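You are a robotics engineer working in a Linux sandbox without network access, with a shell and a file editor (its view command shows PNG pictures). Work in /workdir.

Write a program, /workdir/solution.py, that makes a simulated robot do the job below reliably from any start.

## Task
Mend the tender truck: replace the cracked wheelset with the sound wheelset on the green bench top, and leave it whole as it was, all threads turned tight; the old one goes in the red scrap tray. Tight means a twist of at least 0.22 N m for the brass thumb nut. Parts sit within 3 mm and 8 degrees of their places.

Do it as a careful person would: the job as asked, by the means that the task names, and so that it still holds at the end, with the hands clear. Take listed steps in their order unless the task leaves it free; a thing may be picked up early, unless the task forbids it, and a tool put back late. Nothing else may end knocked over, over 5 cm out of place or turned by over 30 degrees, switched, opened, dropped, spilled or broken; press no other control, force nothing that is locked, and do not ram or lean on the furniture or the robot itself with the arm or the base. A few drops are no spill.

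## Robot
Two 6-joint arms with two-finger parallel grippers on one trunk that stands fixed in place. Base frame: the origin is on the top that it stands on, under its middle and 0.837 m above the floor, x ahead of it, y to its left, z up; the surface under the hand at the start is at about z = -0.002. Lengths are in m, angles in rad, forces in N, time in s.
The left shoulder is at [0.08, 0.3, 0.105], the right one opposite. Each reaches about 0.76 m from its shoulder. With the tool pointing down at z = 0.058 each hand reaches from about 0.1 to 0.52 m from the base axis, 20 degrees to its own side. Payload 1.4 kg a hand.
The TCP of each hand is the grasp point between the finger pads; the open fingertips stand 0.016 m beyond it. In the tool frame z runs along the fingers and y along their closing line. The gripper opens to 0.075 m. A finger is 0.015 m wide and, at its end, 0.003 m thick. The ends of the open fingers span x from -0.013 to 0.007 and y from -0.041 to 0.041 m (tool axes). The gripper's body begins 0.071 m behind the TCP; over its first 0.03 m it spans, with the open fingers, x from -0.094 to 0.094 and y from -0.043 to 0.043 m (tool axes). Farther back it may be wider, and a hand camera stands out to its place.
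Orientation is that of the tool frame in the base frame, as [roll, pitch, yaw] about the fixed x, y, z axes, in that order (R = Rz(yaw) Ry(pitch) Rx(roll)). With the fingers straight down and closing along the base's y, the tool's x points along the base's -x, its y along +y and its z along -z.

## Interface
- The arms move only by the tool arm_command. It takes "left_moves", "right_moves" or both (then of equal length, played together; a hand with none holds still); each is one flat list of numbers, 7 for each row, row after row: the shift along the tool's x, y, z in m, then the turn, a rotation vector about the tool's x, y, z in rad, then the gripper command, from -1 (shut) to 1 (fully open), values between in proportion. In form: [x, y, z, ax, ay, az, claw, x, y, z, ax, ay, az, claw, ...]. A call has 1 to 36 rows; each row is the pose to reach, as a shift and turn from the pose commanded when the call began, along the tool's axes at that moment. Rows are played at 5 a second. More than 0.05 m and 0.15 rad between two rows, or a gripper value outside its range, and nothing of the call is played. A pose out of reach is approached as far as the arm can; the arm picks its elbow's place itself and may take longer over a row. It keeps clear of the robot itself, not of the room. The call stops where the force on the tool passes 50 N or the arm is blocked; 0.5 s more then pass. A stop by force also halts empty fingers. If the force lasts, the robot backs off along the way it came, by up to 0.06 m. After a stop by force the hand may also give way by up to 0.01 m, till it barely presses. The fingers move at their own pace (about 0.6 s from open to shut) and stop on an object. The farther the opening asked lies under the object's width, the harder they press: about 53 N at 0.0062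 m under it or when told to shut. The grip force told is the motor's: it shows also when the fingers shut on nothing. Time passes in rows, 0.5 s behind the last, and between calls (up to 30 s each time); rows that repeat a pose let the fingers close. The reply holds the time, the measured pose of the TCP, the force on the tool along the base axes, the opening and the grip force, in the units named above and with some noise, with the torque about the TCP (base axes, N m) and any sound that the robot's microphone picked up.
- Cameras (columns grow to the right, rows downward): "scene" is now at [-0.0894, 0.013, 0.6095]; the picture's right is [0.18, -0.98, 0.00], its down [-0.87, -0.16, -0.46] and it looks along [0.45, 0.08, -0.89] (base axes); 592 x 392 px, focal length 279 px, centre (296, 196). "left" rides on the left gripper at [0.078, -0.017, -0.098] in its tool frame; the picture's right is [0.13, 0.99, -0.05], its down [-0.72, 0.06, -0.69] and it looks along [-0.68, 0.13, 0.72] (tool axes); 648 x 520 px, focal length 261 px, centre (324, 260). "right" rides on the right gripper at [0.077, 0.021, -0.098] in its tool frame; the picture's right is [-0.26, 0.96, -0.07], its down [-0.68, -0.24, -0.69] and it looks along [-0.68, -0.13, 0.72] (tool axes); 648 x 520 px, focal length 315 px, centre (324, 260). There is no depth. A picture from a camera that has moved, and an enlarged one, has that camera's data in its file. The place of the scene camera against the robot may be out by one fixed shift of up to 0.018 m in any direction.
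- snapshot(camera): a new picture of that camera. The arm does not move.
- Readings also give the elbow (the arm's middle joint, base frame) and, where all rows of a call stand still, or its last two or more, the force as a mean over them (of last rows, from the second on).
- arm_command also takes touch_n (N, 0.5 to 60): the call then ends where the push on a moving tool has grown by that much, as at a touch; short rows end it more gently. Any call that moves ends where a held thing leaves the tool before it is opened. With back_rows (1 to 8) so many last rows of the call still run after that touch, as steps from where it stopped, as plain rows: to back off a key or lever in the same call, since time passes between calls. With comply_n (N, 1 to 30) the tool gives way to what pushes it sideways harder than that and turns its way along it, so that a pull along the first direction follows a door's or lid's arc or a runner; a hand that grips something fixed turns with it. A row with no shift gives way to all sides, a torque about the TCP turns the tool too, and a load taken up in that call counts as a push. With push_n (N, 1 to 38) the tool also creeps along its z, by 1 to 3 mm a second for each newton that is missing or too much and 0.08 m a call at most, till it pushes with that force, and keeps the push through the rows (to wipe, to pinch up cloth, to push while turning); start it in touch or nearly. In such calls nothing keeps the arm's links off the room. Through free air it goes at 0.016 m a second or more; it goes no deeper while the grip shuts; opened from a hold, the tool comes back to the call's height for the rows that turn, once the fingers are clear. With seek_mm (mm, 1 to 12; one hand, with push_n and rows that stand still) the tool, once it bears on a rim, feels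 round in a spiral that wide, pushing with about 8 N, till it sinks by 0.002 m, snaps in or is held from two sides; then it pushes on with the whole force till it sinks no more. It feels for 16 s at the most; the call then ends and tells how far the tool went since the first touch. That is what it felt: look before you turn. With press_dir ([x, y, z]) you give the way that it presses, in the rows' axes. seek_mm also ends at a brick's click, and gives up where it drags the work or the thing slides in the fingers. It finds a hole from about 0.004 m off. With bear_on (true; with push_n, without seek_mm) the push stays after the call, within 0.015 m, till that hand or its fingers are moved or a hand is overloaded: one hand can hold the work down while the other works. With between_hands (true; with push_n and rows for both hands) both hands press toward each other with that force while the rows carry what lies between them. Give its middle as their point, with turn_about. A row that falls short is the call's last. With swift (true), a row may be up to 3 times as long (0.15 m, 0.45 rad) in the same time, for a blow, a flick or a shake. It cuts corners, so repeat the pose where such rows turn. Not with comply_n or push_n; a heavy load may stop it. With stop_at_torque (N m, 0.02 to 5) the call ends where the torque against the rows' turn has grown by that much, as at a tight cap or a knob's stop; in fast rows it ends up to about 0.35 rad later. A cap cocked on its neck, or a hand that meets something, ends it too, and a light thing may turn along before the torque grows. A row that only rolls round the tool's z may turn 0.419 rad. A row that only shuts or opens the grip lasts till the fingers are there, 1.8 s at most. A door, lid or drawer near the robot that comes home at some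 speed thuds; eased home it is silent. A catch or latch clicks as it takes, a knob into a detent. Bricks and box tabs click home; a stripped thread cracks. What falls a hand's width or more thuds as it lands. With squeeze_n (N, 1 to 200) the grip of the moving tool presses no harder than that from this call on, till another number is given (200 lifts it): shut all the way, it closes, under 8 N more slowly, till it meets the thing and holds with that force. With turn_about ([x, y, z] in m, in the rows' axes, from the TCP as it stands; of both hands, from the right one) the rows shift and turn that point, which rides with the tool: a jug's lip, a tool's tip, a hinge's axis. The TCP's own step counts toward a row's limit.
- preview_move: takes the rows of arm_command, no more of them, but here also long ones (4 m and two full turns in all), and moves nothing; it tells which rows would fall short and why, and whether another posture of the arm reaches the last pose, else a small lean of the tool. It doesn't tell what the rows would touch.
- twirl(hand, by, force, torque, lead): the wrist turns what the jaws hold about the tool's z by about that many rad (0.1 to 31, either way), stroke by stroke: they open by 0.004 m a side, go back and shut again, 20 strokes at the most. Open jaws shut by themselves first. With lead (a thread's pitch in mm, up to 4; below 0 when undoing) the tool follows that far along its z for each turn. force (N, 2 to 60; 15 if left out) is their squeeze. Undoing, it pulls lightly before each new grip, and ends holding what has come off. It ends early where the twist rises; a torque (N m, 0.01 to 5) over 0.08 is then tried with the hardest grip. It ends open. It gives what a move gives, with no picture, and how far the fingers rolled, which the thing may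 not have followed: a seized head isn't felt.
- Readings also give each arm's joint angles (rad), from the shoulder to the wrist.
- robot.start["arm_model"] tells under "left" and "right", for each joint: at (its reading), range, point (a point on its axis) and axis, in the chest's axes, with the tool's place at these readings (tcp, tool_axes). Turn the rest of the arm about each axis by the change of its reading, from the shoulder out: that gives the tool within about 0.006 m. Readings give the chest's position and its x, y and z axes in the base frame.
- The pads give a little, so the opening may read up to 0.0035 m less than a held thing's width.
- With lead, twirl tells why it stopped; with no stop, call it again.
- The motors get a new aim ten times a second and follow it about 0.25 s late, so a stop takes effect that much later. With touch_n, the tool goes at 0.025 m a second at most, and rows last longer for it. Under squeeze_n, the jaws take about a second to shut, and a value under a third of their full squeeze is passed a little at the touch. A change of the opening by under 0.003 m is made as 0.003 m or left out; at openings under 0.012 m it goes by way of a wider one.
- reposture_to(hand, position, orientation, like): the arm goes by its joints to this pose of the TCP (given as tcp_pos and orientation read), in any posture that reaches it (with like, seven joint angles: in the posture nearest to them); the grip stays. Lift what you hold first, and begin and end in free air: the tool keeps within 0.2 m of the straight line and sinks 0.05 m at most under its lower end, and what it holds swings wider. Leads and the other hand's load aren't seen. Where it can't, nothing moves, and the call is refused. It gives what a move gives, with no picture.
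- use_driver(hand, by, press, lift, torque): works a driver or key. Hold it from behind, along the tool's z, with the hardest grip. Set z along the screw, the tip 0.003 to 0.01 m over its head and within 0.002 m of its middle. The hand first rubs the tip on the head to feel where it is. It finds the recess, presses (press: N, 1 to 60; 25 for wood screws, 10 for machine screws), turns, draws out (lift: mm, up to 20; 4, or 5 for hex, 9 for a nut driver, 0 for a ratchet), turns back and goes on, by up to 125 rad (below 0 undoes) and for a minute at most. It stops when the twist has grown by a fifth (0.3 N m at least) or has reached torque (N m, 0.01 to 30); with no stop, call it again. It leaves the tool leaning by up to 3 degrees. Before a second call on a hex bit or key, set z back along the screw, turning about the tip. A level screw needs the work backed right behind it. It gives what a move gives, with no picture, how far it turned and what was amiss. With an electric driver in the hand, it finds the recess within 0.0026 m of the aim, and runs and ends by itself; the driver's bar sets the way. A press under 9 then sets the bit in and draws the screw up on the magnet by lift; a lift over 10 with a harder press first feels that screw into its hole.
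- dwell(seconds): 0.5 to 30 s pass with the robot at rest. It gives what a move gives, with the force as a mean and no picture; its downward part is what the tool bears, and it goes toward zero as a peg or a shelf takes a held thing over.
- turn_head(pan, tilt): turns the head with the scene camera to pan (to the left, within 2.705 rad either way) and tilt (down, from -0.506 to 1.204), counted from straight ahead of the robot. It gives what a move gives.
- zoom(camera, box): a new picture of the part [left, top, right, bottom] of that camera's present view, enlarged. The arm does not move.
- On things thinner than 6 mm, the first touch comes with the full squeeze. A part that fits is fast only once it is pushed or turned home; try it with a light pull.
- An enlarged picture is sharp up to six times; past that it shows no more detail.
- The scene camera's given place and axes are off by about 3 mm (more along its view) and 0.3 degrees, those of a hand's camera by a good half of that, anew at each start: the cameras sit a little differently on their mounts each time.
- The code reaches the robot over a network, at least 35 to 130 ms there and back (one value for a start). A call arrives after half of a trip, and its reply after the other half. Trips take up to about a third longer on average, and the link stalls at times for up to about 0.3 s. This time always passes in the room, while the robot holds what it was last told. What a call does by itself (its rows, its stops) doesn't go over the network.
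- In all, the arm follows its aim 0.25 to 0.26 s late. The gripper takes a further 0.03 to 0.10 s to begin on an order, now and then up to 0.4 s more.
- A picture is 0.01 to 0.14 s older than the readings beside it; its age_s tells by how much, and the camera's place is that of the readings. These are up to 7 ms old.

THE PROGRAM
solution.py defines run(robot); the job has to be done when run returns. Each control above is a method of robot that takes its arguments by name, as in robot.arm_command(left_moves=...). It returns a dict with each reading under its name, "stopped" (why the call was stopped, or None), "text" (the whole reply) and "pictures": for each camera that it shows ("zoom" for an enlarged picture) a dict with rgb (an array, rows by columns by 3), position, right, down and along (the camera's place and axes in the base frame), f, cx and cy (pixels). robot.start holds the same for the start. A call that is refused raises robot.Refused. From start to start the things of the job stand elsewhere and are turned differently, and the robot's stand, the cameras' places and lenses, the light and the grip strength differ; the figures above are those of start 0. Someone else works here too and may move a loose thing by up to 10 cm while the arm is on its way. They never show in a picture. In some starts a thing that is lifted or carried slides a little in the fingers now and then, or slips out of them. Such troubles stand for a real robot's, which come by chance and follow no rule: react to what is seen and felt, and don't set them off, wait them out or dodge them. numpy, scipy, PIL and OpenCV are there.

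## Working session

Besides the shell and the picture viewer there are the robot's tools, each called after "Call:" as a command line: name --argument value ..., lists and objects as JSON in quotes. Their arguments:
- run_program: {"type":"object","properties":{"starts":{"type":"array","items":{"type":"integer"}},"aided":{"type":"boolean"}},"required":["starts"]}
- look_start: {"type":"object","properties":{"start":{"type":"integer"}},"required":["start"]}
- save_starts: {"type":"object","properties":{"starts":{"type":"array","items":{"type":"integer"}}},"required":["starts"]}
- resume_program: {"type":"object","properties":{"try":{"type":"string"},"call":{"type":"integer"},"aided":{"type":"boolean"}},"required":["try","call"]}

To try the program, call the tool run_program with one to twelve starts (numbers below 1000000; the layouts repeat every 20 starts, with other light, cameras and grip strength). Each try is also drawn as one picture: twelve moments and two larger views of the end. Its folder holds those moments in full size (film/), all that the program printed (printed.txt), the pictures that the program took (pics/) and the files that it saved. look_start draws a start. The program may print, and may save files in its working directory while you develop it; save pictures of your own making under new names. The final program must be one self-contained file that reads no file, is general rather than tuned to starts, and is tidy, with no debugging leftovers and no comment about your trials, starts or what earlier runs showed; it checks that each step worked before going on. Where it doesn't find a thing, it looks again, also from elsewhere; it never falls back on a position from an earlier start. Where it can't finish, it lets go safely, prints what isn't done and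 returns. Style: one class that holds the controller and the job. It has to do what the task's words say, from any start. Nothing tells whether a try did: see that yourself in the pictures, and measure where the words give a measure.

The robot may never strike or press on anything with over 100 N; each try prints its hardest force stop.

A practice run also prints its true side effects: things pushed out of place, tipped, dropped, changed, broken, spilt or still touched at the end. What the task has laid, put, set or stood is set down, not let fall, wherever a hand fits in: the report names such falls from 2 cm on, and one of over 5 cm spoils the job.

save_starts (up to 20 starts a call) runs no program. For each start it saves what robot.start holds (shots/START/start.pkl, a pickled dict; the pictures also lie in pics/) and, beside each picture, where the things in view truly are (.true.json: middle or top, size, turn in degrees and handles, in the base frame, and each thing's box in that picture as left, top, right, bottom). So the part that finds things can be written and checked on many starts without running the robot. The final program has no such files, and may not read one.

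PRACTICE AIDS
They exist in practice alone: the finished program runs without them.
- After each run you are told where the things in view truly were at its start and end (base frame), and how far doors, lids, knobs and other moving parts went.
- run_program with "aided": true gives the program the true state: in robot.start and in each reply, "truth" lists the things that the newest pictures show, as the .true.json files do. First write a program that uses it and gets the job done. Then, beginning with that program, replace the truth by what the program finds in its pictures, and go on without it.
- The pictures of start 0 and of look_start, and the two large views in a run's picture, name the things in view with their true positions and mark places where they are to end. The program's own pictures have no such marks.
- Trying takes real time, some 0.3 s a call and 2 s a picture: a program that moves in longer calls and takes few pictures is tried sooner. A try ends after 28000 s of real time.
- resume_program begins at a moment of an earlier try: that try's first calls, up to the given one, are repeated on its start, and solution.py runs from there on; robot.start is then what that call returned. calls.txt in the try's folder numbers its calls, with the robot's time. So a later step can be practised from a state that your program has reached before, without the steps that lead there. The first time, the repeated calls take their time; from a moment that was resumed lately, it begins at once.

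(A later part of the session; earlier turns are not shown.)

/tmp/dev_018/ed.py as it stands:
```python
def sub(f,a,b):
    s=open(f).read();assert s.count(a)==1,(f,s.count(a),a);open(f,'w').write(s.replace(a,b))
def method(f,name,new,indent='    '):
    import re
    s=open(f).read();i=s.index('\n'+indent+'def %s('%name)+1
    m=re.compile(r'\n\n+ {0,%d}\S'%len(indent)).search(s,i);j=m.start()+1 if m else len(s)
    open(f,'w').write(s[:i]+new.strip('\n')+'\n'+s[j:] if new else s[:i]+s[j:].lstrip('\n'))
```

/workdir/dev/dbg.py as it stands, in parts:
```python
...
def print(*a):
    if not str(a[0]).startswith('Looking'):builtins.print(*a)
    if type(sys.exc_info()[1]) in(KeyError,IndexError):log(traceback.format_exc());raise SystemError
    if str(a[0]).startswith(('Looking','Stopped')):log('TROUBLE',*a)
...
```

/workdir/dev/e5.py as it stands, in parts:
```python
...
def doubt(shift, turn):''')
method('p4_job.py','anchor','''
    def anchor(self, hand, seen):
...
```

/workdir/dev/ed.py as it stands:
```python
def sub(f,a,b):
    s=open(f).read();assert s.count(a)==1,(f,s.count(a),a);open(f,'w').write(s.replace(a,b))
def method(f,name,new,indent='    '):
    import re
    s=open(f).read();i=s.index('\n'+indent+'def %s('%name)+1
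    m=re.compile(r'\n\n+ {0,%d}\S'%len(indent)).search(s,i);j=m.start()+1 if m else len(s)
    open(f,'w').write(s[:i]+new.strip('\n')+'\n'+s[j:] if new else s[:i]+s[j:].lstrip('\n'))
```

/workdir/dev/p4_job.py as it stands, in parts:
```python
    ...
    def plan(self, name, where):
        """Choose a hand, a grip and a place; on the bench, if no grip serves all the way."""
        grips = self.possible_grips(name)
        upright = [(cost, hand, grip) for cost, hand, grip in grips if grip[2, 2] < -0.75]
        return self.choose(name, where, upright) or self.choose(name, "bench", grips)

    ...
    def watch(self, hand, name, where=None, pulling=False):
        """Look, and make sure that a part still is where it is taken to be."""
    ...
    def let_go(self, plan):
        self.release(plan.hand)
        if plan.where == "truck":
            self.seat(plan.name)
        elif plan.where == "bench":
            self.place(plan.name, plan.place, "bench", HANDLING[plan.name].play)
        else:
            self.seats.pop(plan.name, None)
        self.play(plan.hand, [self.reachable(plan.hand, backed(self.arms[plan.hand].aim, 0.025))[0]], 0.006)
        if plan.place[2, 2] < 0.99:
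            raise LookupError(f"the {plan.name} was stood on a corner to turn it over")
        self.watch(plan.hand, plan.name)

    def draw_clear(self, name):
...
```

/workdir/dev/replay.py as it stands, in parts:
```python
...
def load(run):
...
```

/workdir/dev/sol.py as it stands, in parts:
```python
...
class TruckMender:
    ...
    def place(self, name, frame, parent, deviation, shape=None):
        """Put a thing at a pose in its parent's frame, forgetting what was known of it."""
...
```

Call:
run_program --starts '[52,54,55,56,57,58,59,60,61,62,63,64]' --aided true

```text
start 52: the program ran to its end; ended at 1649 s after 1175 calls; force stops 0; side effects: none; picture: runs/030_start52/film.png
truly, at the start (base frame, m): sound wheelset middle [0.313, 0.075, 0.047], turned -88.0 degrees; sound wheelset middle [0.361, -0.212, 0.023], turned 100.0 degrees; maple keeper plate middle [0.315, 0.018, 0.057], turned -88.0 degrees; brass thumb nut middle [0.315, 0.018, 0.07], turned -88.0 degrees; cracked wheelset middle [0.318, -0.04, 0.047], turned -88.0 degrees; red scrap tray top [0.303, 0.245, -0.004], turned -88.0 degrees; notched wheelset holder middle [0.361, -0.213, 0.01], turned -80.0 degrees; round smokebox front middle [0.442, -0.395, 0.016], turned -140.0 degrees; red scrap tray middle [0.303, 0.245, 0.005], turned -88.0 degrees; tender truck leaflet middle [0.543, 0.053, 0.13], turned -85.0 degrees; tall oak dome middle [0.227, -0.512, 0.023], turned -105.0 degrees; walnut tender truck middle [0.315, 0.018, 0.037], turned -88.0 degrees; long dowel-hole holder middle [0.221, -0.536, 0.001], turned -105.0 degrees; banded locomotive boiler middle [0.393, -0.622, 0.048], turned -76.0 degrees; locomotive boiler leaflet middle [0.653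, -0.653, 0.13], turned -88.0 degrees
truly, at the end (base frame, m): sound wheelset middle [0.312, 0.076, 0.047], turned -88.0 degrees; sound wheelset middle [0.318, -0.04, 0.047], turned 92.0 degrees; maple keeper plate middle [0.315, 0.018, 0.057], turned -88.0 degrees; brass thumb nut middle [0.315, 0.018, 0.07], turned -24.0 degrees; cracked wheelset middle [0.3, 0.255, 0.023], turned -58.0 degrees; red scrap tray top [0.303, 0.245, -0.004], turned -88.0 degrees; red scrap tray middle [0.303, 0.245, 0.005], turned -88.0 degrees; brass bell middle [0.242, -0.457, 0.019], turned -105.0 degrees; notched wheelset holder middle [0.361, -0.213, 0.01], turned -80.0 degrees; tall oak dome middle [0.227, -0.512, 0.023], turned -105.0 degrees; round smokebox front middle [0.442, -0.395, 0.016], turned -140.0 degrees; long dowel-hole holder middle [0.221, -0.536, 0.001], turned -105.0 degrees; walnut tender truck middle [0.315, 0.018, 0.037], turned -88.0 degrees; banded locomotive boiler middle [0.393, -0.622, 0.048], turned -76.0 degrees; tender truck leaflet middle [0.543, 0.053, 0.13], turned -85.0 degrees
The truck is mended, and the cracked wheelset lies in the scrap tray.

start 54: the program ran to its end; ended at 1006 s after 1047 calls; force stops 0; side effects: none; picture: runs/030_start54/film.png
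truly, at the start (base frame, m): sound wheelset middle [0.353, 0.058, 0.051], turned -95.0 degrees; sound wheelset middle [0.24, -0.174, 0.028], turned -60.0 degrees; maple keeper plate middle [0.348, 0.001, 0.061], turned -95.0 degrees; brass thumb nut middle [0.348, 0.001, 0.074], turned -95.0 degrees; cracked wheelset middle [0.342, -0.056, 0.051], turned -95.0 degrees; red scrap tray top [0.381, 0.236, 0.002], turned -103.0 degrees; red scrap tray middle [0.381, 0.236, 0.012], turned -103.0 degrees; round smokebox front middle [0.395, -0.454, 0.024], turned -78.0 degrees; notched wheelset holder middle [0.24, -0.175, 0.015], turned -60.0 degrees; tender truck leaflet middle [0.597, 0.11, 0.136], turned -104.0 degrees; tall oak dome middle [0.255, -0.518, 0.033], turned -124.0 degrees; long dowel-hole holder middle [0.241, -0.539, 0.007], turned -124.0 degrees; walnut tender truck middle [0.348, 0.001, 0.041], turned -95.0 degrees; red headlamp middle [0.222, -0.566, 0.027], turned -34.0 degrees; banded locomotive boiler middle [0.317, -0.708, 0.062], turned -111.0 degrees; locomotive boiler leaflet middle [0.587, -0.7, 0.136], turned -95.0 degrees
truly, at the end (base frame, m): sound wheelset middle [0.353, 0.058, 0.051], turned -95.0 degrees; sound wheelset middle [0.343, -0.055, 0.051], turned 84.0 degrees; maple keeper plate middle [0.348, 0.001, 0.061], turned -95.0 degrees; brass thumb nut middle [0.348, 0.001, 0.074], turned -7.0 degrees; cracked wheelset middle [0.381, 0.248, 0.029], turned -72.0 degrees; red scrap tray top [0.381, 0.236, 0.002], turned -103.0 degrees; brass bell middle [0.287, -0.469, 0.028], turned -124.0 degrees; red scrap tray middle [0.381, 0.236, 0.012], turned -103.0 degrees; notched wheelset holder middle [0.24, -0.175, 0.015],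 turned -60.0 degrees; round smokebox front middle [0.395, -0.454, 0.024], turned -78.0 degrees; tall oak dome middle [0.255, -0.518, 0.033], turned -124.0 degrees; long dowel-hole holder middle [0.241, -0.539, 0.007], turned -124.0 degrees; walnut tender truck middle [0.348, 0.001, 0.041], turned -96.0 degrees; tender truck leaflet middle [0.597, 0.11, 0.136], turned -104.0 degrees; banded locomotive boiler middle [0.317, -0.708, 0.062], turned -111.0 degrees
The truck is mended, and the cracked wheelset lies in the scrap tray.

start 55: the program ran to its end; ended at 1308 s after 1048 calls; force stops 0; side effects: the hand isn't clear of tt new; picture: runs/030_start55/film.png
truly, at the start (base frame, m): sound wheelset middle [0.247, 0.075, 0.043], turned -91.0 degrees; sound wheelset middle [0.291, -0.199, 0.022], turned 93.0 degrees; maple keeper plate middle [0.247, 0.022, 0.052], turned -91.0 degrees; brass thumb nut middle [0.247, 0.022, 0.064], turned -91.0 degrees; cracked wheelset middle [0.246, -0.03, 0.043], turned -91.0 degrees; red scrap tray top [0.237, 0.249, -0.003], turned -87.0 degrees; round smokebox front middle [0.366, -0.337, 0.017], turned -35.0 degrees; notched wheelset holder middle [0.291, -0.199, 0.01], turned -87.0 degrees; red scrap tray middle [0.237, 0.249, 0.006], turned -87.0 degrees; tender truck leaflet middle [0.482, 0.049, 0.119], turned -89.0 degrees; walnut tender truck middle [0.247, 0.022, 0.034], turned -91.0 degrees; banded locomotive boiler middle [0.267, -0.548, 0.051], turned -90.0 degrees; brass bell middle [0.127, -0.428, 0.021], turned -104.0 degrees; locomotive boiler leaflet middle [0.518, -0.595, 0.119], turned -91.0 degrees; tall oak dome middle [0.115, -0.477, 0.025], turned -104.0 degrees; long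 dowel-hole holder middle [0.11, -0.498, 0.002], turned -104.0 degrees
truly, at the end (base frame, m): sound wheelset middle [0.244, 0.075, 0.043], turned -91.0 degrees; sound wheelset middle [0.245, -0.03, 0.043], turned 89.0 degrees; maple keeper plate middle [0.246, 0.022, 0.052], turned -91.0 degrees; brass thumb nut middle [0.247, 0.022, 0.064], turned -111.0 degrees; cracked wheelset middle [0.237, 0.257, 0.022], turned -90.0 degrees; red scrap tray top [0.237, 0.253, -0.003], turned -89.0 degrees; walnut tender truck middle [0.247, 0.022, 0.034], turned -91.0 degrees; red scrap tray middle [0.237, 0.253, 0.006], turned -89.0 degrees; notched wheelset holder middle [0.291, -0.199, 0.01], turned -87.0 degrees; tender truck leaflet middle [0.482, 0.049, 0.119], turned -89.0 degrees; round smokebox front middle [0.366, -0.337, 0.017], turned -35.0 degrees; brass bell middle [0.127, -0.428, 0.021], turned -104.0 degrees
EXC AttributeError: 'types.SimpleNamespace' object has no attribute 'place'

start 56: the program ran to its end; ended at 2559 s after 1441 calls; force stops 0; side effects: the hand isn't clear of tt new; picture: runs/030_start56/film.png
truly, at the start (base frame, m): sound wheelset middle [0.279, 0.011, 0.05], turned -86.0 degrees; sound wheelset middle [0.164, -0.164, 0.027], turned -50.0 degrees; maple keeper plate middle [0.284, -0.046, 0.06], turned -86.0 degrees; brass thumb nut middle [0.284, -0.046, 0.072], turned -86.0 degrees; cracked wheelset middle [0.288, -0.103, 0.05], turned -86.0 degrees; red scrap tray top [0.235, 0.198, 0.0], turned -77.0 degrees; round smokebox front middle [0.367, -0.396, 0.02], turned -36.0 degrees; red scrap tray middle [0.235, 0.198, 0.008], turned -77.0 degrees; notched wheelset holder middle [0.164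, -0.164, 0.014], turned -50.0 degrees; walnut tender truck middle [0.284, -0.046, 0.04], turned -86.0 degrees; tender truck leaflet middle [0.528, 0.025, 0.139], turned -86.0 degrees; brass bell middle [0.226, -0.562, 0.023], turned -113.0 degrees; tall oak dome middle [0.203, -0.613, 0.028], turned -113.0 degrees; long dowel-hole holder middle [0.193, -0.636, 0.005], turned -113.0 degrees; red headlamp middle [0.181, -0.665, 0.022], turned -24.0 degrees; banded locomotive boiler middle [0.4, -0.728, 0.053], turned -102.0 degrees
truly, at the end (base frame, m): sound wheelset middle [0.276, 0.011, 0.05], turned -87.0 degrees; sound wheelset middle [0.288, -0.103, 0.05], turned -86.0 degrees; maple keeper plate middle [0.283, -0.046, 0.06], turned -86.0 degrees; brass thumb nut middle [0.283, -0.046, 0.072], turned 77.0 degrees; cracked wheelset middle [0.234, 0.188, 0.026], turned -77.0 degrees; red scrap tray top [0.235, 0.198, 0.0], turned -77.0 degrees; walnut tender truck middle [0.283, -0.046, 0.04], turned -86.0 degrees; notched wheelset holder middle [0.149, -0.145, 0.014], turned -47.0 degrees; red scrap tray middle [0.235, 0.198, 0.008], turned -77.0 degrees; tender truck leaflet middle [0.528, 0.025, 0.139], turned -86.0 degrees; round smokebox front middle [0.367, -0.396, 0.02], turned -36.0 degrees
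EXC AttributeError: 'types.SimpleNamespace' object has no attribute 'place'

start 57: the program ran to its end; ended at 1215 s after 1694 calls; force stops 0; side effects: none; picture: runs/030_start57/film.png
truly, at the start (base frame, m): sound wheelset middle [0.333, -0.036, 0.048], turned -90.0 degrees; sound wheelset middle [0.346, -0.336, 0.025], turned -61.0 degrees; maple keeper plate middle [0.333, -0.093, 0.058], turned -90.0 degrees; brass thumb nut middle [0.333, -0.093, 0.071], turned -90.0 degrees; cracked wheelset middle [0.332, -0.15, 0.048], turned -90.0 degrees; red scrap tray top [0.332, 0.148, -0.001], turned -89.0 degrees; notched wheelset holder middle [0.346, -0.335, 0.013], turned -61.0 degrees; round smokebox front middle [0.419, -0.433, 0.019], turned -36.0 degrees; red scrap tray middle [0.332, 0.148, 0.009], turned -89.0 degrees; tender truck leaflet middle [0.599, -0.198, 0.129], turned -84.0 degrees; walnut tender truck middle [0.333, -0.093, 0.039], turned -90.0 degrees; brass bell middle [0.195, -0.557, 0.022], turned -83.0 degrees; tall oak dome middle [0.202, -0.614, 0.026], turned -83.0 degrees; long dowel-hole holder middle [0.205, -0.639, 0.003], turned -83.0 degrees; red headlamp middle [0.209, -0.672, 0.021], turned 7.0 degrees; banded locomotive boiler middle [0.349, -0.724, 0.051], turned -99.0 degrees
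truly, at the end (base frame, m): sound wheelset middle [0.333, -0.036, 0.048], turned -91.0 degrees; sound wheelset middle [0.332, -0.149, 0.048], turned 89.0 degrees; maple keeper plate middle [0.333, -0.093, 0.058], turned -90.0 degrees; brass thumb nut middle [0.333, -0.093, 0.071], turned 172.0 degrees; cracked wheelset middle [0.333, 0.153, 0.026], turned -90.0 degrees; notched wheelset holder middle [0.346, -0.336, 0.013], turned -61.0 degrees; round smokebox front middle [0.419, -0.433, 0.019], turned -36.0 degrees; red scrap tray middle [0.332, 0.148, 0.009], turned -89.0 degrees; walnut tender truck middle [0.333, -0.093, 0.039], turned -91.0 degrees; brass bell middle [0.195, -0.557, 0.022], turned -83.0 degrees; tall oak dome middle [0.202, -0.614, 0.026], turned -83.0 degrees; tender truck leaflet middle [0.599, -0.198, 0.129], turned -84.0 degrees; long dowel-hole holder middle [0.205, -0.639, 0.003], turned -83.0 degrees; banded locomotive boiler middle [0.349, -0.724, 0.051], turned -99.0 degrees
The truck is mended, and the cracked wheelset lies in the scrap tray.

start 58: the program ran to its end; ended at 838 s after 907 calls; force stops 0; side effects: the hand isn't clear of tt kept; picture: runs/030_start58/film.png
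truly, at the start (base frame, m): sound wheelset middle [0.334, 0.063, 0.053], turned -84.0 degrees; sound wheelset middle [0.265, -0.187, 0.029], turned -56.0 degrees; maple keeper plate middle [0.341, 0.006, 0.063], turned -84.0 degrees; brass thumb nut middle [0.341, 0.006, 0.076], turned -84.0 degrees; cracked wheelset middle [0.347, -0.052, 0.053], turned -84.0 degrees; red scrap tray top [0.309, 0.253, 0.002], turned -88.0 degrees; red scrap tray middle [0.309, 0.253, 0.012], turned -88.0 degrees; round smokebox front middle [0.484, -0.383, 0.022], turned -33.0 degrees; notched wheelset holder middle [0.265, -0.188, 0.016], turned -56.0 degrees; tender truck leaflet middle [0.585, 0.088, 0.131], turned -71.0 degrees; tall oak dome middle [0.26, -0.525, 0.03], turned -68.0 degrees; long dowel-hole holder middle [0.27, -0.549, 0.007], turned -68.0 degrees; walnut tender truck middle [0.341, 0.006, 0.043], turned -84.0 degrees; red headlamp middle [0.282, -0.579, 0.025], turned 22.0 degrees; banded locomotive boiler middle [0.484, -0.641, 0.056], turned -86.0 degrees
truly, at the end (base frame, m): sound wheelset middle [0.334, 0.062, 0.052], turned -84.0 degrees; sound wheelset middle [0.346, -0.052, 0.052], turned 96.0 degrees; maple keeper plate middle [0.341, 0.005, 0.063], turned -84.0 degrees; cracked wheelset middle [0.326, 0.244, 0.03], turned -58.0 degrees; walnut tender truck middle [0.341, 0.005, 0.043], turned -84.0 degrees; notched wheelset holder middle [0.265, -0.188, 0.016], turned -56.0 degrees; brass bell middle [0.239, -0.471, 0.026], turned -68.0 degrees; red scrap tray middle [0.309, 0.253, 0.012], turned -88.0 degrees; tall oak dome middle [0.26, -0.525, 0.03], turned -68.0 degrees; round smokebox front middle [0.484, -0.383, 0.022], turned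 -33.0 degrees; tender truck leaflet middle [0.585, 0.088, 0.131], turned -71.0 degrees; long dowel-hole holder middle [0.27, -0.549, 0.007], turned -68.0 degrees; red headlamp middle [0.282, -0.579, 0.025], turned 22.0 degrees; banded locomotive boiler middle [0.484, -0.641, 0.056], turned -86.0 degrees
EXC AttributeError: 'types.SimpleNamespace' object has no attribute 'place'

start 59: the program ran to its end; ended at 1969 s after 1617 calls; force stops 0; side effects: the hand isn't clear of tt new; picture: runs/030_start59/film.png
truly, at the start (base frame, m): sound wheelset middle [0.321, -0.006, 0.044], turned -91.0 degrees; sound wheelset middle [0.169, -0.19, 0.021], turned -72.0 degrees; maple keeper plate middle [0.32, -0.061, 0.054], turned -91.0 degrees; brass thumb nut middle [0.32, -0.061, 0.066], turned -91.0 degrees; cracked wheelset middle [0.319, -0.117, 0.044], turned -91.0 degrees; red scrap tray top [0.299, 0.175, -0.005], turned -91.0 degrees; round smokebox front middle [0.359, -0.454, 0.015], turned -47.0 degrees; red scrap tray middle [0.299, 0.175, 0.004], turned -91.0 degrees; tender truck leaflet middle [0.592, -0.163, 0.114], turned -92.0 degrees; walnut tender truck middle [0.32, -0.061, 0.034], turned -91.0 degrees; notched wheelset holder middle [0.169, -0.191, 0.009], turned -72.0 degrees; brass bell middle [0.213, -0.562, 0.018], turned -111.0 degrees; tall oak dome middle [0.193, -0.613, 0.022], turned -111.0 degrees; long dowel-hole holder middle [0.184, -0.636, 0.0], turned -111.0 degrees; red headlamp middle [0.172, -0.665, 0.017], turned -21.0 degrees
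truly, at the end (base frame, m): sound wheelset middle [0.322, -0.005, 0.044], turned -91.0 degrees; sound wheelset middle [0.32, -0.117, 0.044], turned -92.0 degrees; maple keeper plate middle [0.32, -0.061, 0.054], turned -91.0 degrees; brass thumb nut middle [0.32, -0.061, 0.066], turned 117.0 degrees; cracked wheelset middle [0.299, 0.183, 0.021], turned -90.0 degrees; red scrap tray top [0.299, 0.175, -0.005], turned -91.0 degrees; walnut tender truck middle [0.32, -0.061, 0.034], turned -91.0 degrees; notched wheelset holder middle [0.17, -0.191, 0.009], turned -72.0 degrees; red scrap tray middle [0.299, 0.175, 0.004], turned -91.0 degrees; tender truck leaflet middle [0.592, -0.163, 0.114], turned -92.0 degrees; round smokebox front middle [0.359, -0.454, 0.015], turned -47.0 degrees
EXC AttributeError: 'types.SimpleNamespace' object has no attribute 'place'

start 60: the program ran to its end; ended at 936 s after 1094 calls; force stops 0; side effects: none; picture: runs/030_start60/film.png
truly, at the start (base frame, m): sound wheelset middle [0.315, 0.077, 0.052], turned -94.0 degrees; sound wheelset middle [0.167, -0.179, 0.029], turned -68.0 degrees; maple keeper plate middle [0.311, 0.019, 0.063], turned -94.0 degrees; brass thumb nut middle [0.311, 0.019, 0.075], turned -94.0 degrees; cracked wheelset middle [0.307, -0.039, 0.052], turned -94.0 degrees; red scrap tray top [0.318, 0.274, 0.002], turned -96.0 degrees; round smokebox front middle [0.36, -0.318, 0.024], turned -81.0 degrees; red scrap tray middle [0.318, 0.274, 0.012], turned -96.0 degrees; tender truck leaflet middle [0.534, 0.057, 0.16], turned -91.0 degrees; notched wheelset holder middle [0.167, -0.179, 0.016], turned -68.0 degrees; walnut tender truck middle [0.311, 0.019, 0.042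], turned -94.0 degrees; brass bell middle [0.102, -0.492, 0.028], turned -85.0 degrees; tall oak dome middle [0.107, -0.549, 0.033], turned -85.0 degrees; banded locomotive boiler middle [0.327, -0.677, 0.061], turned -115.0 degrees; long dowel-hole holder middle [0.11, -0.575, 0.008], turned -85.0 degrees; locomotive boiler leaflet middle [0.57, -0.686, 0.16], turned -94.0 degrees
truly, at the end (base frame, m): sound wheelset middle [0.315, 0.077, 0.052], turned -94.0 degrees; sound wheelset middle [0.307, -0.039, 0.052], turned -94.0 degrees; maple keeper plate middle [0.311, 0.019, 0.063], turned -94.0 degrees; brass thumb nut middle [0.311, 0.019, 0.075], turned -153.0 degrees; cracked wheelset middle [0.319, 0.275, 0.029], turned 54.0 degrees; red scrap tray top [0.318, 0.274, 0.002], turned -96.0 degrees; round smokebox front middle [0.36, -0.318, 0.024], turned -81.0 degrees; red scrap tray middle [0.318, 0.274, 0.012], turned -96.0 degrees; notched wheelset holder middle [0.167, -0.179, 0.016], turned -68.0 degrees; tall oak dome middle [0.107, -0.549, 0.033], turned -85.0 degrees; walnut tender truck middle [0.311, 0.019, 0.042], turned -94.0 degrees; long dowel-hole holder middle [0.11, -0.575, 0.008], turned -85.0 degrees; tender truck leaflet middle [0.534, 0.057, 0.16], turned -91.0 degrees; banded locomotive boiler middle [0.327, -0.677, 0.061], turned -115.0 degrees
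The truck is mended, and the cracked wheelset lies in the scrap tray.

start 61: the program ran to its end; ended at 767 s after 854 calls; force stops 0; side effects: none; picture: runs/030_start61/film.png
truly, at the start (base frame, m): sound wheelset middle [0.285, 0.011, 0.046], turned -92.0 degrees; sound wheelset middle [0.177, -0.231, 0.024], turned -71.0 degrees; maple keeper plate middle [0.283, -0.043, 0.055], turned -92.0 degrees; brass thumb nut middle [0.283, -0.043, 0.067], turned -92.0 degrees; cracked wheelset middle [0.281, -0.096, 0.046], turned -92.0 degrees; red scrap tray top [0.294, 0.16, -0.001], turned -93.0 degrees; tender truck leaflet middle [0.499, -0.14, 0.122], turned -93.0 degrees; round smokebox front middle [0.288, -0.427, 0.016], turned -80.0 degrees; red scrap tray middle [0.294, 0.16, 0.008], turned -93.0 degrees; notched wheelset holder middle [0.178, -0.231, 0.012], turned -71.0 degrees; walnut tender truck middle [0.283, -0.043, 0.036], turned -92.0 degrees; brass bell middle [0.161, -0.466, 0.02], turned -92.0 degrees; tall oak dome middle [0.159, -0.517, 0.024], turned -92.0 degrees; long dowel-hole holder middle [0.158, -0.539, 0.003], turned -92.0 degrees; red headlamp middle [0.157, -0.568, 0.019], turned -2.0 degrees; banded locomotive boiler middle [0.284, -0.655, 0.047], turned -92.0 degrees
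truly, at the end (base frame, m): sound wheelset middle [0.286, 0.011, 0.046], turned -92.0 degrees; sound wheelset middle [0.282, -0.096, 0.046], turned -92.0 degrees; maple keeper plate middle [0.283, -0.043, 0.055], turned -92.0 degrees; brass thumb nut middle [0.283, -0.042, 0.067], turned -40.0 degrees; cracked wheelset middle [0.291, 0.16, 0.024], turned -93.0 degrees; red scrap tray top [0.294, 0.16, -0.001], turned -93.0 degrees; notched wheelset holder middle [0.178, -0.231, 0.012], turned -71.0 degrees; round smokebox front middle [0.288, -0.427, 0.016], turned -80.0 degrees; red scrap tray middle [0.294, 0.16, 0.008], turned -93.0 degrees; brass bell middle [0.161, -0.466, 0.02], turned -92.0 degrees; tall oak dome middle [0.159, -0.517, 0.024], turned -92.0 degrees; tender truck leaflet middle [0.499, -0.14, 0.122], turned -93.0 degrees; walnut tender truck middle [0.283, -0.042, 0.036], turned -92.0 degrees; long dowel-hole holder middle [0.158, -0.539, 0.003], turned -92.0 degrees; banded locomotive boiler middle [0.284, -0.655, 0.047], turned -92.0 degrees
The truck is mended, and the cracked wheelset lies in the scrap tray.

start 62: the program ran to its end; ended at 1241 s after 1015 calls; force stops 0; side effects: none; picture: runs/030_start62/film.png
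truly, at the start (base frame, m): sound wheelset middle [0.332, 0.019, 0.051], turned -89.0 degrees; sound wheelset middle [0.362, -0.201, 0.028], turned -69.0 degrees; maple keeper plate middle [0.334, -0.037, 0.061], turned -89.0 degrees; brass thumb nut middle [0.334, -0.037, 0.073], turned -89.0 degrees; cracked wheelset middle [0.335, -0.093, 0.051], turned -89.0 degrees; red scrap tray top [0.327, 0.206, 0.003], turned -94.0 degrees; notched wheelset holder middle [0.362, -0.201, 0.016], turned -69.0 degrees; red scrap tray middle [0.327, 0.206, 0.012], turned -94.0 degrees; round smokebox front middle [0.459, -0.445, 0.025], turned -113.0 degrees; walnut tender truck middle [0.334, -0.037, 0.041], turned -89.0 degrees; brass bell middle [0.252, -0.549, 0.028], turned -125.0 degrees; tender truck leaflet middle [0.571, -0.025, 0.153], turned -78.0 degrees; tall oak dome middle [0.222, -0.593, 0.032], turned -125.0 degrees; long dowel-hole holder middle [0.208, -0.612, 0.008], turned -125.0 degrees; red headlamp middle [0.191, -0.636, 0.027], turned -35.0 degrees; locomotive boiler leaflet middle [0.614, -0.681, 0.153], turned -85.0 degrees
truly, at the end (base frame, m): sound wheelset middle [0.33, 0.018, 0.051], turned -89.0 degrees; sound wheelset middle [0.337, -0.093, 0.051], turned 90.0 degrees; maple keeper plate middle [0.334, -0.038, 0.061], turned -89.0 degrees; cracked wheelset middle [0.332, 0.198, 0.029], turned -64.0 degrees; walnut tender truck middle [0.334, -0.037, 0.041], turned -89.0 degrees; red scrap tray middle [0.327, 0.206, 0.012], turned -94.0 degrees; notched wheelset holder middle [0.363, -0.201, 0.016], turned -69.0 degrees; brass bell middle [0.252, -0.549, 0.028], turned -125.0 degrees; tender truck leaflet middle [0.571, -0.025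, 0.153], turned -78.0 degrees; round smokebox front middle [0.459, -0.445, 0.025], turned -113.0 degrees; long dowel-hole holder middle [0.208, -0.612, 0.008], turned -125.0 degrees; banded locomotive boiler middle [0.403, -0.733, 0.06], turned -99.0 degrees
EXC AttributeError: 'types.SimpleNamespace' object has no attribute 'place'

start 63: the program ran to its end; ended at 1123 s after 1129 calls; force stops 0; side effects: none; picture: runs/030_start63/film.png
truly, at the start (base frame, m): sound wheelset middle [0.311, 0.022, 0.044], turned -94.0 degrees; sound wheelset middle [0.243, -0.245, 0.021], turned 59.0 degrees; maple keeper plate middle [0.307, -0.033, 0.054], turned -94.0 degrees; brass thumb nut middle [0.307, -0.033, 0.066], turned -94.0 degrees; cracked wheelset middle [0.303, -0.089, 0.044], turned -94.0 degrees; red scrap tray top [0.331, 0.203, -0.004], turned -95.0 degrees; round smokebox front middle [0.332, -0.37, 0.014], turned -69.0 degrees; red scrap tray middle [0.331, 0.203, 0.005], turned -95.0 degrees; notched wheelset holder middle [0.243, -0.244, 0.009], turned -121.0 degrees; tender truck leaflet middle [0.569, -0.077, 0.112], turned -98.0 degrees; walnut tender truck middle [0.307, -0.033, 0.034], turned -94.0 degrees; brass bell middle [0.119, -0.488, 0.017], turned -86.0 degrees; banded locomotive boiler middle [0.332, -0.652, 0.044], turned -86.0 degrees; tall oak dome middle [0.123, -0.543, 0.021], turned -86.0 degrees; long dowel-hole holder middle [0.125, -0.568, 0.0], turned -86.0 degrees; red headlamp middle [0.127, -0.599, 0.016], turned 4.0 degrees
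truly, at the end (base frame, m): sound wheelset middle [0.311, 0.023, 0.044], turned -94.0 degrees; sound wheelset middle [0.303, -0.088, 0.044], turned -94.0 degrees; maple keeper plate middle [0.307, -0.033, 0.054], turned -94.0 degrees; brass thumb nut middle [0.307, -0.033, 0.066], turned -176.0 degrees; cracked wheelset middle [0.331, 0.205, 0.022], turned -65.0 degrees; notched wheelset holder middle [0.242, -0.248, 0.009], turned -121.0 degrees; round smokebox front middle [0.332, -0.37, 0.014], turned -69.0 degrees; red scrap tray middle [0.331, 0.203, 0.005], turned -95.0 degrees; walnut tender truck middle [0.307, -0.033, 0.034], turned -94.0 degrees; long dowel-hole holder middle [0.125, -0.568, 0.0], turned -86.0 degrees; banded locomotive boiler middle [0.332, -0.652, 0.044], turned -86.0 degrees; tender truck leaflet middle [0.569, -0.077, 0.112], turned -98.0 degrees
The truck is mended, and the cracked wheelset lies in the scrap tray.

start 64: the program ran to its end; ended at 740 s after 823 calls; force stops 0; side effects: none; picture: runs/030_start64/film.png
truly, at the start (base frame, m): sound wheelset middle [0.253, 0.028, 0.047], turned -89.0 degrees; sound wheelset middle [0.219, -0.216, 0.025], turned 72.0 degrees; maple keeper plate middle [0.254, -0.026, 0.056], turned -89.0 degrees; brass thumb nut middle [0.254, -0.026, 0.068], turned -89.0 degrees; cracked wheelset middle [0.255, -0.079, 0.047], turned -89.0 degrees; red scrap tray top [0.234, 0.202, 0.0], turned -79.0 degrees; round smokebox front middle [0.296, -0.343, 0.018], turned -64.0 degrees; notched wheelset holder middle [0.219, -0.216, 0.013], turned -108.0 degrees; brass bell middle [0.161, -0.417, 0.022], turned -70.0 degrees; red scrap tray middle [0.234, 0.202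, 0.008], turned -79.0 degrees; tall oak dome middle [0.179, -0.467, 0.026], turned -70.0 degrees; long dowel-hole holder middle [0.187, -0.488, 0.005], turned -70.0 degrees; tender truck leaflet middle [0.464, -0.092, 0.12], turned -90.0 degrees; walnut tender truck middle [0.254, -0.026, 0.038], turned -89.0 degrees; banded locomotive boiler middle [0.331, -0.614, 0.049], turned -96.0 degrees; locomotive boiler leaflet middle [0.542, -0.632, 0.12], turned -89.0 degrees
truly, at the end (base frame, m): sound wheelset middle [0.252, 0.028, 0.047], turned -89.0 degrees; sound wheelset middle [0.255, -0.078, 0.047], turned 91.0 degrees; maple keeper plate middle [0.254, -0.025, 0.056], turned -89.0 degrees; brass thumb nut middle [0.254, -0.025, 0.068], turned 82.0 degrees; cracked wheelset middle [0.236, 0.199, 0.025], turned -79.0 degrees; red scrap tray top [0.234, 0.202, 0.0], turned -79.0 degrees; round smokebox front middle [0.296, -0.343, 0.018], turned -64.0 degrees; notched wheelset holder middle [0.219, -0.216, 0.013], turned -108.0 degrees; brass bell middle [0.161, -0.417, 0.022], turned -70.0 degrees; red scrap tray middle [0.234, 0.202, 0.008], turned -79.0 degrees; tall oak dome middle [0.179, -0.467, 0.026], turned -70.0 degrees; long dowel-hole holder middle [0.187, -0.488, 0.005], turned -70.0 degrees; red headlamp middle [0.197, -0.516, 0.021], turned 20.0 degrees; tender truck leaflet middle [0.464, -0.092, 0.12], turned -90.0 degrees; banded locomotive boiler middle [0.331, -0.614, 0.049], turned -96.0 degrees; walnut tender truck middle [0.254, -0.025, 0.038], turned -89.0 degrees
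The truck is mended, and the cracked wheelset lies in the scrap tray.
```

```bash
cd /workdir/dev && python3 sm.py 030
```

```text
start52 |und@19 |nut>be@153 |kee>be@280 DROP ->truck |kee>be@334 TROUBLE@374(keeper is not where) ->None |kee>be@397 DROP ->None |kee>be@469 TROUBLE@520(keeper lies otherwise than) ->None |kee>be@523 |cra>tr@589 |spa>tr@643 |kee>tr@722 TROUBLE@725(hand could move the) ->None |kee>tr@725 TROUBLE@725(hand could move the) ->None |kee>tr@725 TROUBLE@725(hand could move the) ->None |kee>tr@725 TROUBLE@805(keeper lies otherwise than) ->None |kee>tr@808 |nut>tr@902 |tig@1039 real 3149 s
start54 |und@19 |nut>be@147 DROP ->None |nut>be@246 |kee>be@246 DROP ->None |kee>be@301 DROP ->None |kee>be@381 |cra>tr@381 |spa>tr@438 |kee>tr@522 TROUBLE@598(keeper lies otherwise than) ->None |kee>tr@601 DROP ->None |kee>tr@690 DROP ->None |kee>tr@726 TROUBLE@755(fingers do not get) ->None |kee>tr@758 |nut>tr@800 |tig@905 real 1732 s
start55 |und@19 |nut>be@138 |kee>be@281 |cra>tr@349 DROP ->None |cra>tr@397 |spa>tr@458 |kee>tr@527 DROP ->None |kee>tr@629 |nut>tr@749 |tig@889 FAIL@1048 AttributeError: 'types.SimpleNamespace' object has no attribute 'place real 2536 s
start56 |und@19 |nut>be@138 DROP ->None |nut>be@252 DROP ->None |nut>be@296 DROP ->None |nut>be@340 TROUBLE@378(fingers do not get) ->None |nut>be@381 TROUBLE@427(fingers do not get) ->None |nut>be@430 TROUBLE@476(fingers do not get) ->None |nut>be@479 TROUBLE@520(fingers do not get) ->None |nut>be@523 TROUBLE@564(fingers do not get) ->None |nut>be@567 |kee>be@624 DROP ->None |kee>be@684 |cra>tr@684 |spa>tr@752 |kee>tr@834 LEFT@863 TROUBLE@863(keeper has slipped out) ->None |kee>tr@865 DROP ->None |kee>tr@926 TROUBLE@976(hand could move the) ->None |kee>tr@996 TROUBLE@1020(keeper is not where) ->None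 |kee>tr@1040 TROUBLE@1105(hand could move the) ->None |kee>tr@1127 |nut>tr@1202 |tig@1282 FAIL@1441 AttributeError: 'types.SimpleNamespace' object has no attribute 'place real 4193 s
start57 |und@19 |nut>be@153 |kee>be@259 |cra>tr@327 |spa>tr@389 |kee>tr@461 DROP ->None |kee>tr@542 DROP ->truck |kee>tr@622 |nut>tr@622 DROP LEFT@741 TROUBLE@741(nut has slipped out) ->None |nut>tr@743 BLOCK@870 TROUBLE@870(left hand was held) ->None |nut>tr@871 TROUBLE@995(nut is not where) ->None |nut>tr@998 DROP ->None |nut>tr@1145 TROUBLE@1292(nut was stood on) ->None |nut>tr@1293 REACH@1336 MEET@1336 REACH@1339 MEET@1339 REACH@1342 MEET@1342 REACH@1345 MEET@1345 TROUBLE@1345(fingers do not get) ->None |nut>tr@1348 TROUBLE@1415(nut was stood on) ->None |nut>tr@1416 |tig@1555 real 2187 s
start58 |und@19 |nut>be@144 DROP ->None |nut>be@242 DROP ->None |nut>be@363 |kee>be@363 DROP ->None |kee>be@415 |cra>tr@415 |spa>tr@476 |kee>tr@554 |nut>tr@604 |tig@741 FAIL@907 AttributeError: 'types.SimpleNamespace' object has no attribute 'place real 1484 s
start59 |und@19 |nut>be@147 DROP ->None |nut>be@265 |kee>be@265 DROP ->None |kee>be@323 DROP ->None |kee>be@411 |cra>tr@475 |spa>tr@537 |kee>tr@616 DROP ->None |kee>tr@698 TROUBLE@718(hand could move the) ->None |kee>tr@719 DROP ->None |kee>tr@767 DROP ->None |kee>tr@857 TROUBLE@934(keeper lies otherwise than) ->None |kee>tr@937 |nut>tr@1007 DROP ->None |nut>tr@1107 DROP ->None |nut>tr@1235 BLOCK@1253 TROUBLE@1253(left hand was held) ->None |nut>tr@1267 DROP ->None |nut>tr@1300 |tig@1456 FAIL@1617 AttributeError: 'types.SimpleNamespace' object has no attribute 'place real 3393 s
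start60 |und@19 |nut>be@147 |kee>be@276 |cra>tr@340 |spa>tr@395 |kee>tr@474 DROP ->None |kee>tr@558 DROP ->None |kee>tr@646 TROUBLE@716(keeper lies otherwise than) ->None |kee>tr@719 |nut>tr@833 |tig@958 real 1733 s
start61 |und@22 |nut>be@147 |kee>be@283 |cra>tr@355 |spa>tr@415 |kee>tr@482 |nut>tr@591 |tig@727 real 1186 s
start62 |und@19 |nut>be@153 |kee>be@263 DROP ->None |kee>be@334 DROP ->None |kee>be@394 |cra>tr@394 |spa>tr@461 DROP ->None |spa>tr@514 |kee>tr@600 |nut>tr@703 |tig@850 FAIL@1015 AttributeError: 'types.SimpleNamespace' object has no attribute 'place real 2502 s
start63 |und@19 |nut>be@144 |kee>be@273 DROP ->None |kee>be@326 DROP ->None |kee>be@412 |cra>tr@412 DROP ->None |cra>tr@461 DROP ->None |cra>tr@508 DROP ->None |cra>tr@552 |spa>tr@606 DROP ->None |spa>tr@649 |kee>tr@716 DROP ->None |kee>tr@801 TROUBLE@821(hand could move the) ->None |kee>tr@822 |nut>tr@876 |tig@996 real 2151 s
start64 |und@19 |nut>be@159 |kee>be@292 DROP ->None |kee>be@348 |cra>tr@348 |spa>tr@411 |kee>tr@472 DROP ->truck |kee>tr@564 |nut>tr@564 |tig@684 real 1183 s
```

```bash
cd /workdir/dev && cat > e.py <<'E'
from ed import *
sub('p4_job.py','''        if plan.place[2, 2] < 0.99:
            raise LookupError(f"the {plan.name} was stood on a corner to turn it over")
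        self.watch(plan.hand, plan.name)
''','''        if plan.where == "bench" and plan.place[2, 2] < 0.99:
            raise LookupError(f"the {plan.name} was stood on a corner to turn it over")
        self.watch(plan.hand, plan.name)
''')
E
python3 e.py; grep -hE "^(869|870|871) " ../runs/030_start57/out.txt | cut -c1-420; grep -B12 -A3 -E "^1253 " ../runs/030_start59/out.txt | cut -c1-330 | grep -v "hunt@"; grep -B3 -E "^870 " ../runs/030_start57/out.txt | cut -c1-200
```

```text
870 677s arm_c l n27 aim[132.1, 53.5, 48.8]  at [209.2, 202.2, 118.6] F [0.0, 0.5, 0.4] Tz 0.01 gap 41.1 0.0 q [1.1, -0.12] stopped in row 13 (left hand): the arm was blocked (forearm on something outside); the commanded pose is now the measured one ['the left forearm leant on something, up to 28 N', 'stops so far: 1', 'stopped in row 13 (left hand): the arm was blocked (forearm on something outside); the commanded p
871 680s arm_c l n13 aim[272.1, 328.2, 178.2]  at [271.2, 327.0, 176.2] F [-1.3, -0.2, -1.4] Tz 0.01 gap 41.1 0.0 q [1.45, -0.1]  ['stops so far: 1']
1235 1518s arm_c l n22 aim[109.0, 88.3, 128.3]  at [108.6, 90.7, 127.7] F [-0.2, 1.6, -0.7] Tz 0.03 gap 75.0 0.0 q [1.31, 0.03]  
REGAINED None
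    nut in truck [-134.2, -208.6, -42.5] [68.5, -70.6, -70.4] | true [0.115, 0.089, 0.005] -3.0 90 err [-8.9, -2.8, 9.8]
STEP nut truck
1237 1542s arm_c l n22 aim[267.0, 316.6, 176.5]  at [266.2, 314.5, 176.7] F [-3.2, -0.5, -2.6] Tz -0.03 gap 75.0 0.1 q [1.44, -0.07]  
PLAN nut bench left tips [-3.0, 0.0, 7.6] head 0.0 tilt 66.0 goal [95.0, -90.0, 5.5] -0.9 0.3s 14
1253 1547s arm_c l n23 aim[106.4, 107.6, 58.5]  at [154.1, 169.5, 109.8] F [-0.1, 0.4, -0.7] Tz -0.01 gap 40.1 0.0 q [1.1, -0.19] stopped in row 17 (left hand): the arm was blocked; the commanded pose is now the measured one ['the left forearm leant on something, up to 15 N', 'stops so far: 1', 'stopped in row 17 (left hand): th
TROUBLE Looking again: the left hand was held up on its way.
   SAVED 1253
1254 1551s arm_c l n16 aim[267.0, 316.6, 176.5]  at [266.2, 315.8, 175.0] F [-1.3, -0.6, -1.7] Tz -0.01 gap 40.1 0.0 q [1.43, -0.09]  ['stops so far: 1']
    nut in truck [-98.2, -195.5, -38.1] [-75.3, 163.4, -0.2] | true [0.129, 0.011, 0.003] 165.0 180 err [-1.1, -0.6, 4.9]
STEP nut truck
PLAN nut bench left tips [-0.0, 0.0, 9.6] head -90.0 tilt 144.0 goal [200.0, 30.0, 16.7] -30.3 1.5s 120
870 677s arm_c l n27 aim[132.1, 53.5, 48.8]  at [209.2, 202.2, 118.6] F [0.0, 0.5, 0.4] Tz 0.01 gap 41.1 0.0 q [1.1, -0.12] stopped in row 13 (left hand): the arm was blocked (forearm on something out
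```

```bash
cd /workdir/dev; cat > t20.py <<'E'
import pickle,sys,glob,numpy as np
for run,n in (('030_start57',870),('030_start59',1253)):
    T=pickle.load(open('/workdir/runs/%s/tape.pkl'%run,'rb'))
    r=T[n][2];print(r['text'])
E
python3 t20.py | grep -v "^right\|chest"; grep -l "leant" ../runs/*/out.txt; ls ../runs/030_start57/film | head -20
```

```text
time: 677.0
left_tcp_pos: [0.2092, 0.2022, 0.1186]
left_orientation: [-3.098, 0.34, 2.482]
left_ft_force: [0.0, 0.5, 0.4]
left_ft_torque: [0.01, -0.02, 0.01]
left_finger_gap: 0.0411
left_gripper_force: 0.0
left_joint angles: [0.529, -0.515, 0.0, 2.227, 1.096, 1.484, -0.122]
left_elbow: [-0.0348, 0.3558, 0.335]
left joints allow a turn about the tool's z of: [2.094, -2.443]
the left forearm leant on something, up to 28 N
head pan, tilt: [0.0, 1.1]
stops so far: 1
stopped in row 13 (left hand): the arm was blocked (forearm on something outside); the commanded pose is now the measured one
time: 1547.2
left_tcp_pos: [0.1541, 0.1695, 0.1098]
left_orientation: [-3.127, 0.353, 2.028]
left_ft_force: [-0.1, 0.4, -0.7]
left_ft_torque: [0.01, -0.01, -0.01]
left_finger_gap: 0.0401
left_gripper_force: 0.0
left_joint angles: [0.911, -0.604, 0.0, 2.302, 1.101, 1.487, -0.19]
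left_elbow: [-0.02, 0.4031, 0.3221]
left joints allow a turn about the tool's z of: [2.094, -2.443]
the left forearm leant on something, up to 15 N
head pan, tilt: [0.0, 1.101]
stops so far: 1
stopped in row 17 (left hand): the arm was blocked; the commanded pose is now the measured one
../runs/030_start57/out.txt
../runs/030_start59/out.txt
00_0s.png
01_57s.png
02_167s.png
03_316s.png
04_463s.png
05_611s.png
06_723s.png
07_830s.png
08_874s.png
09_936s.png
10_1117s.png
11_1215s.png
```

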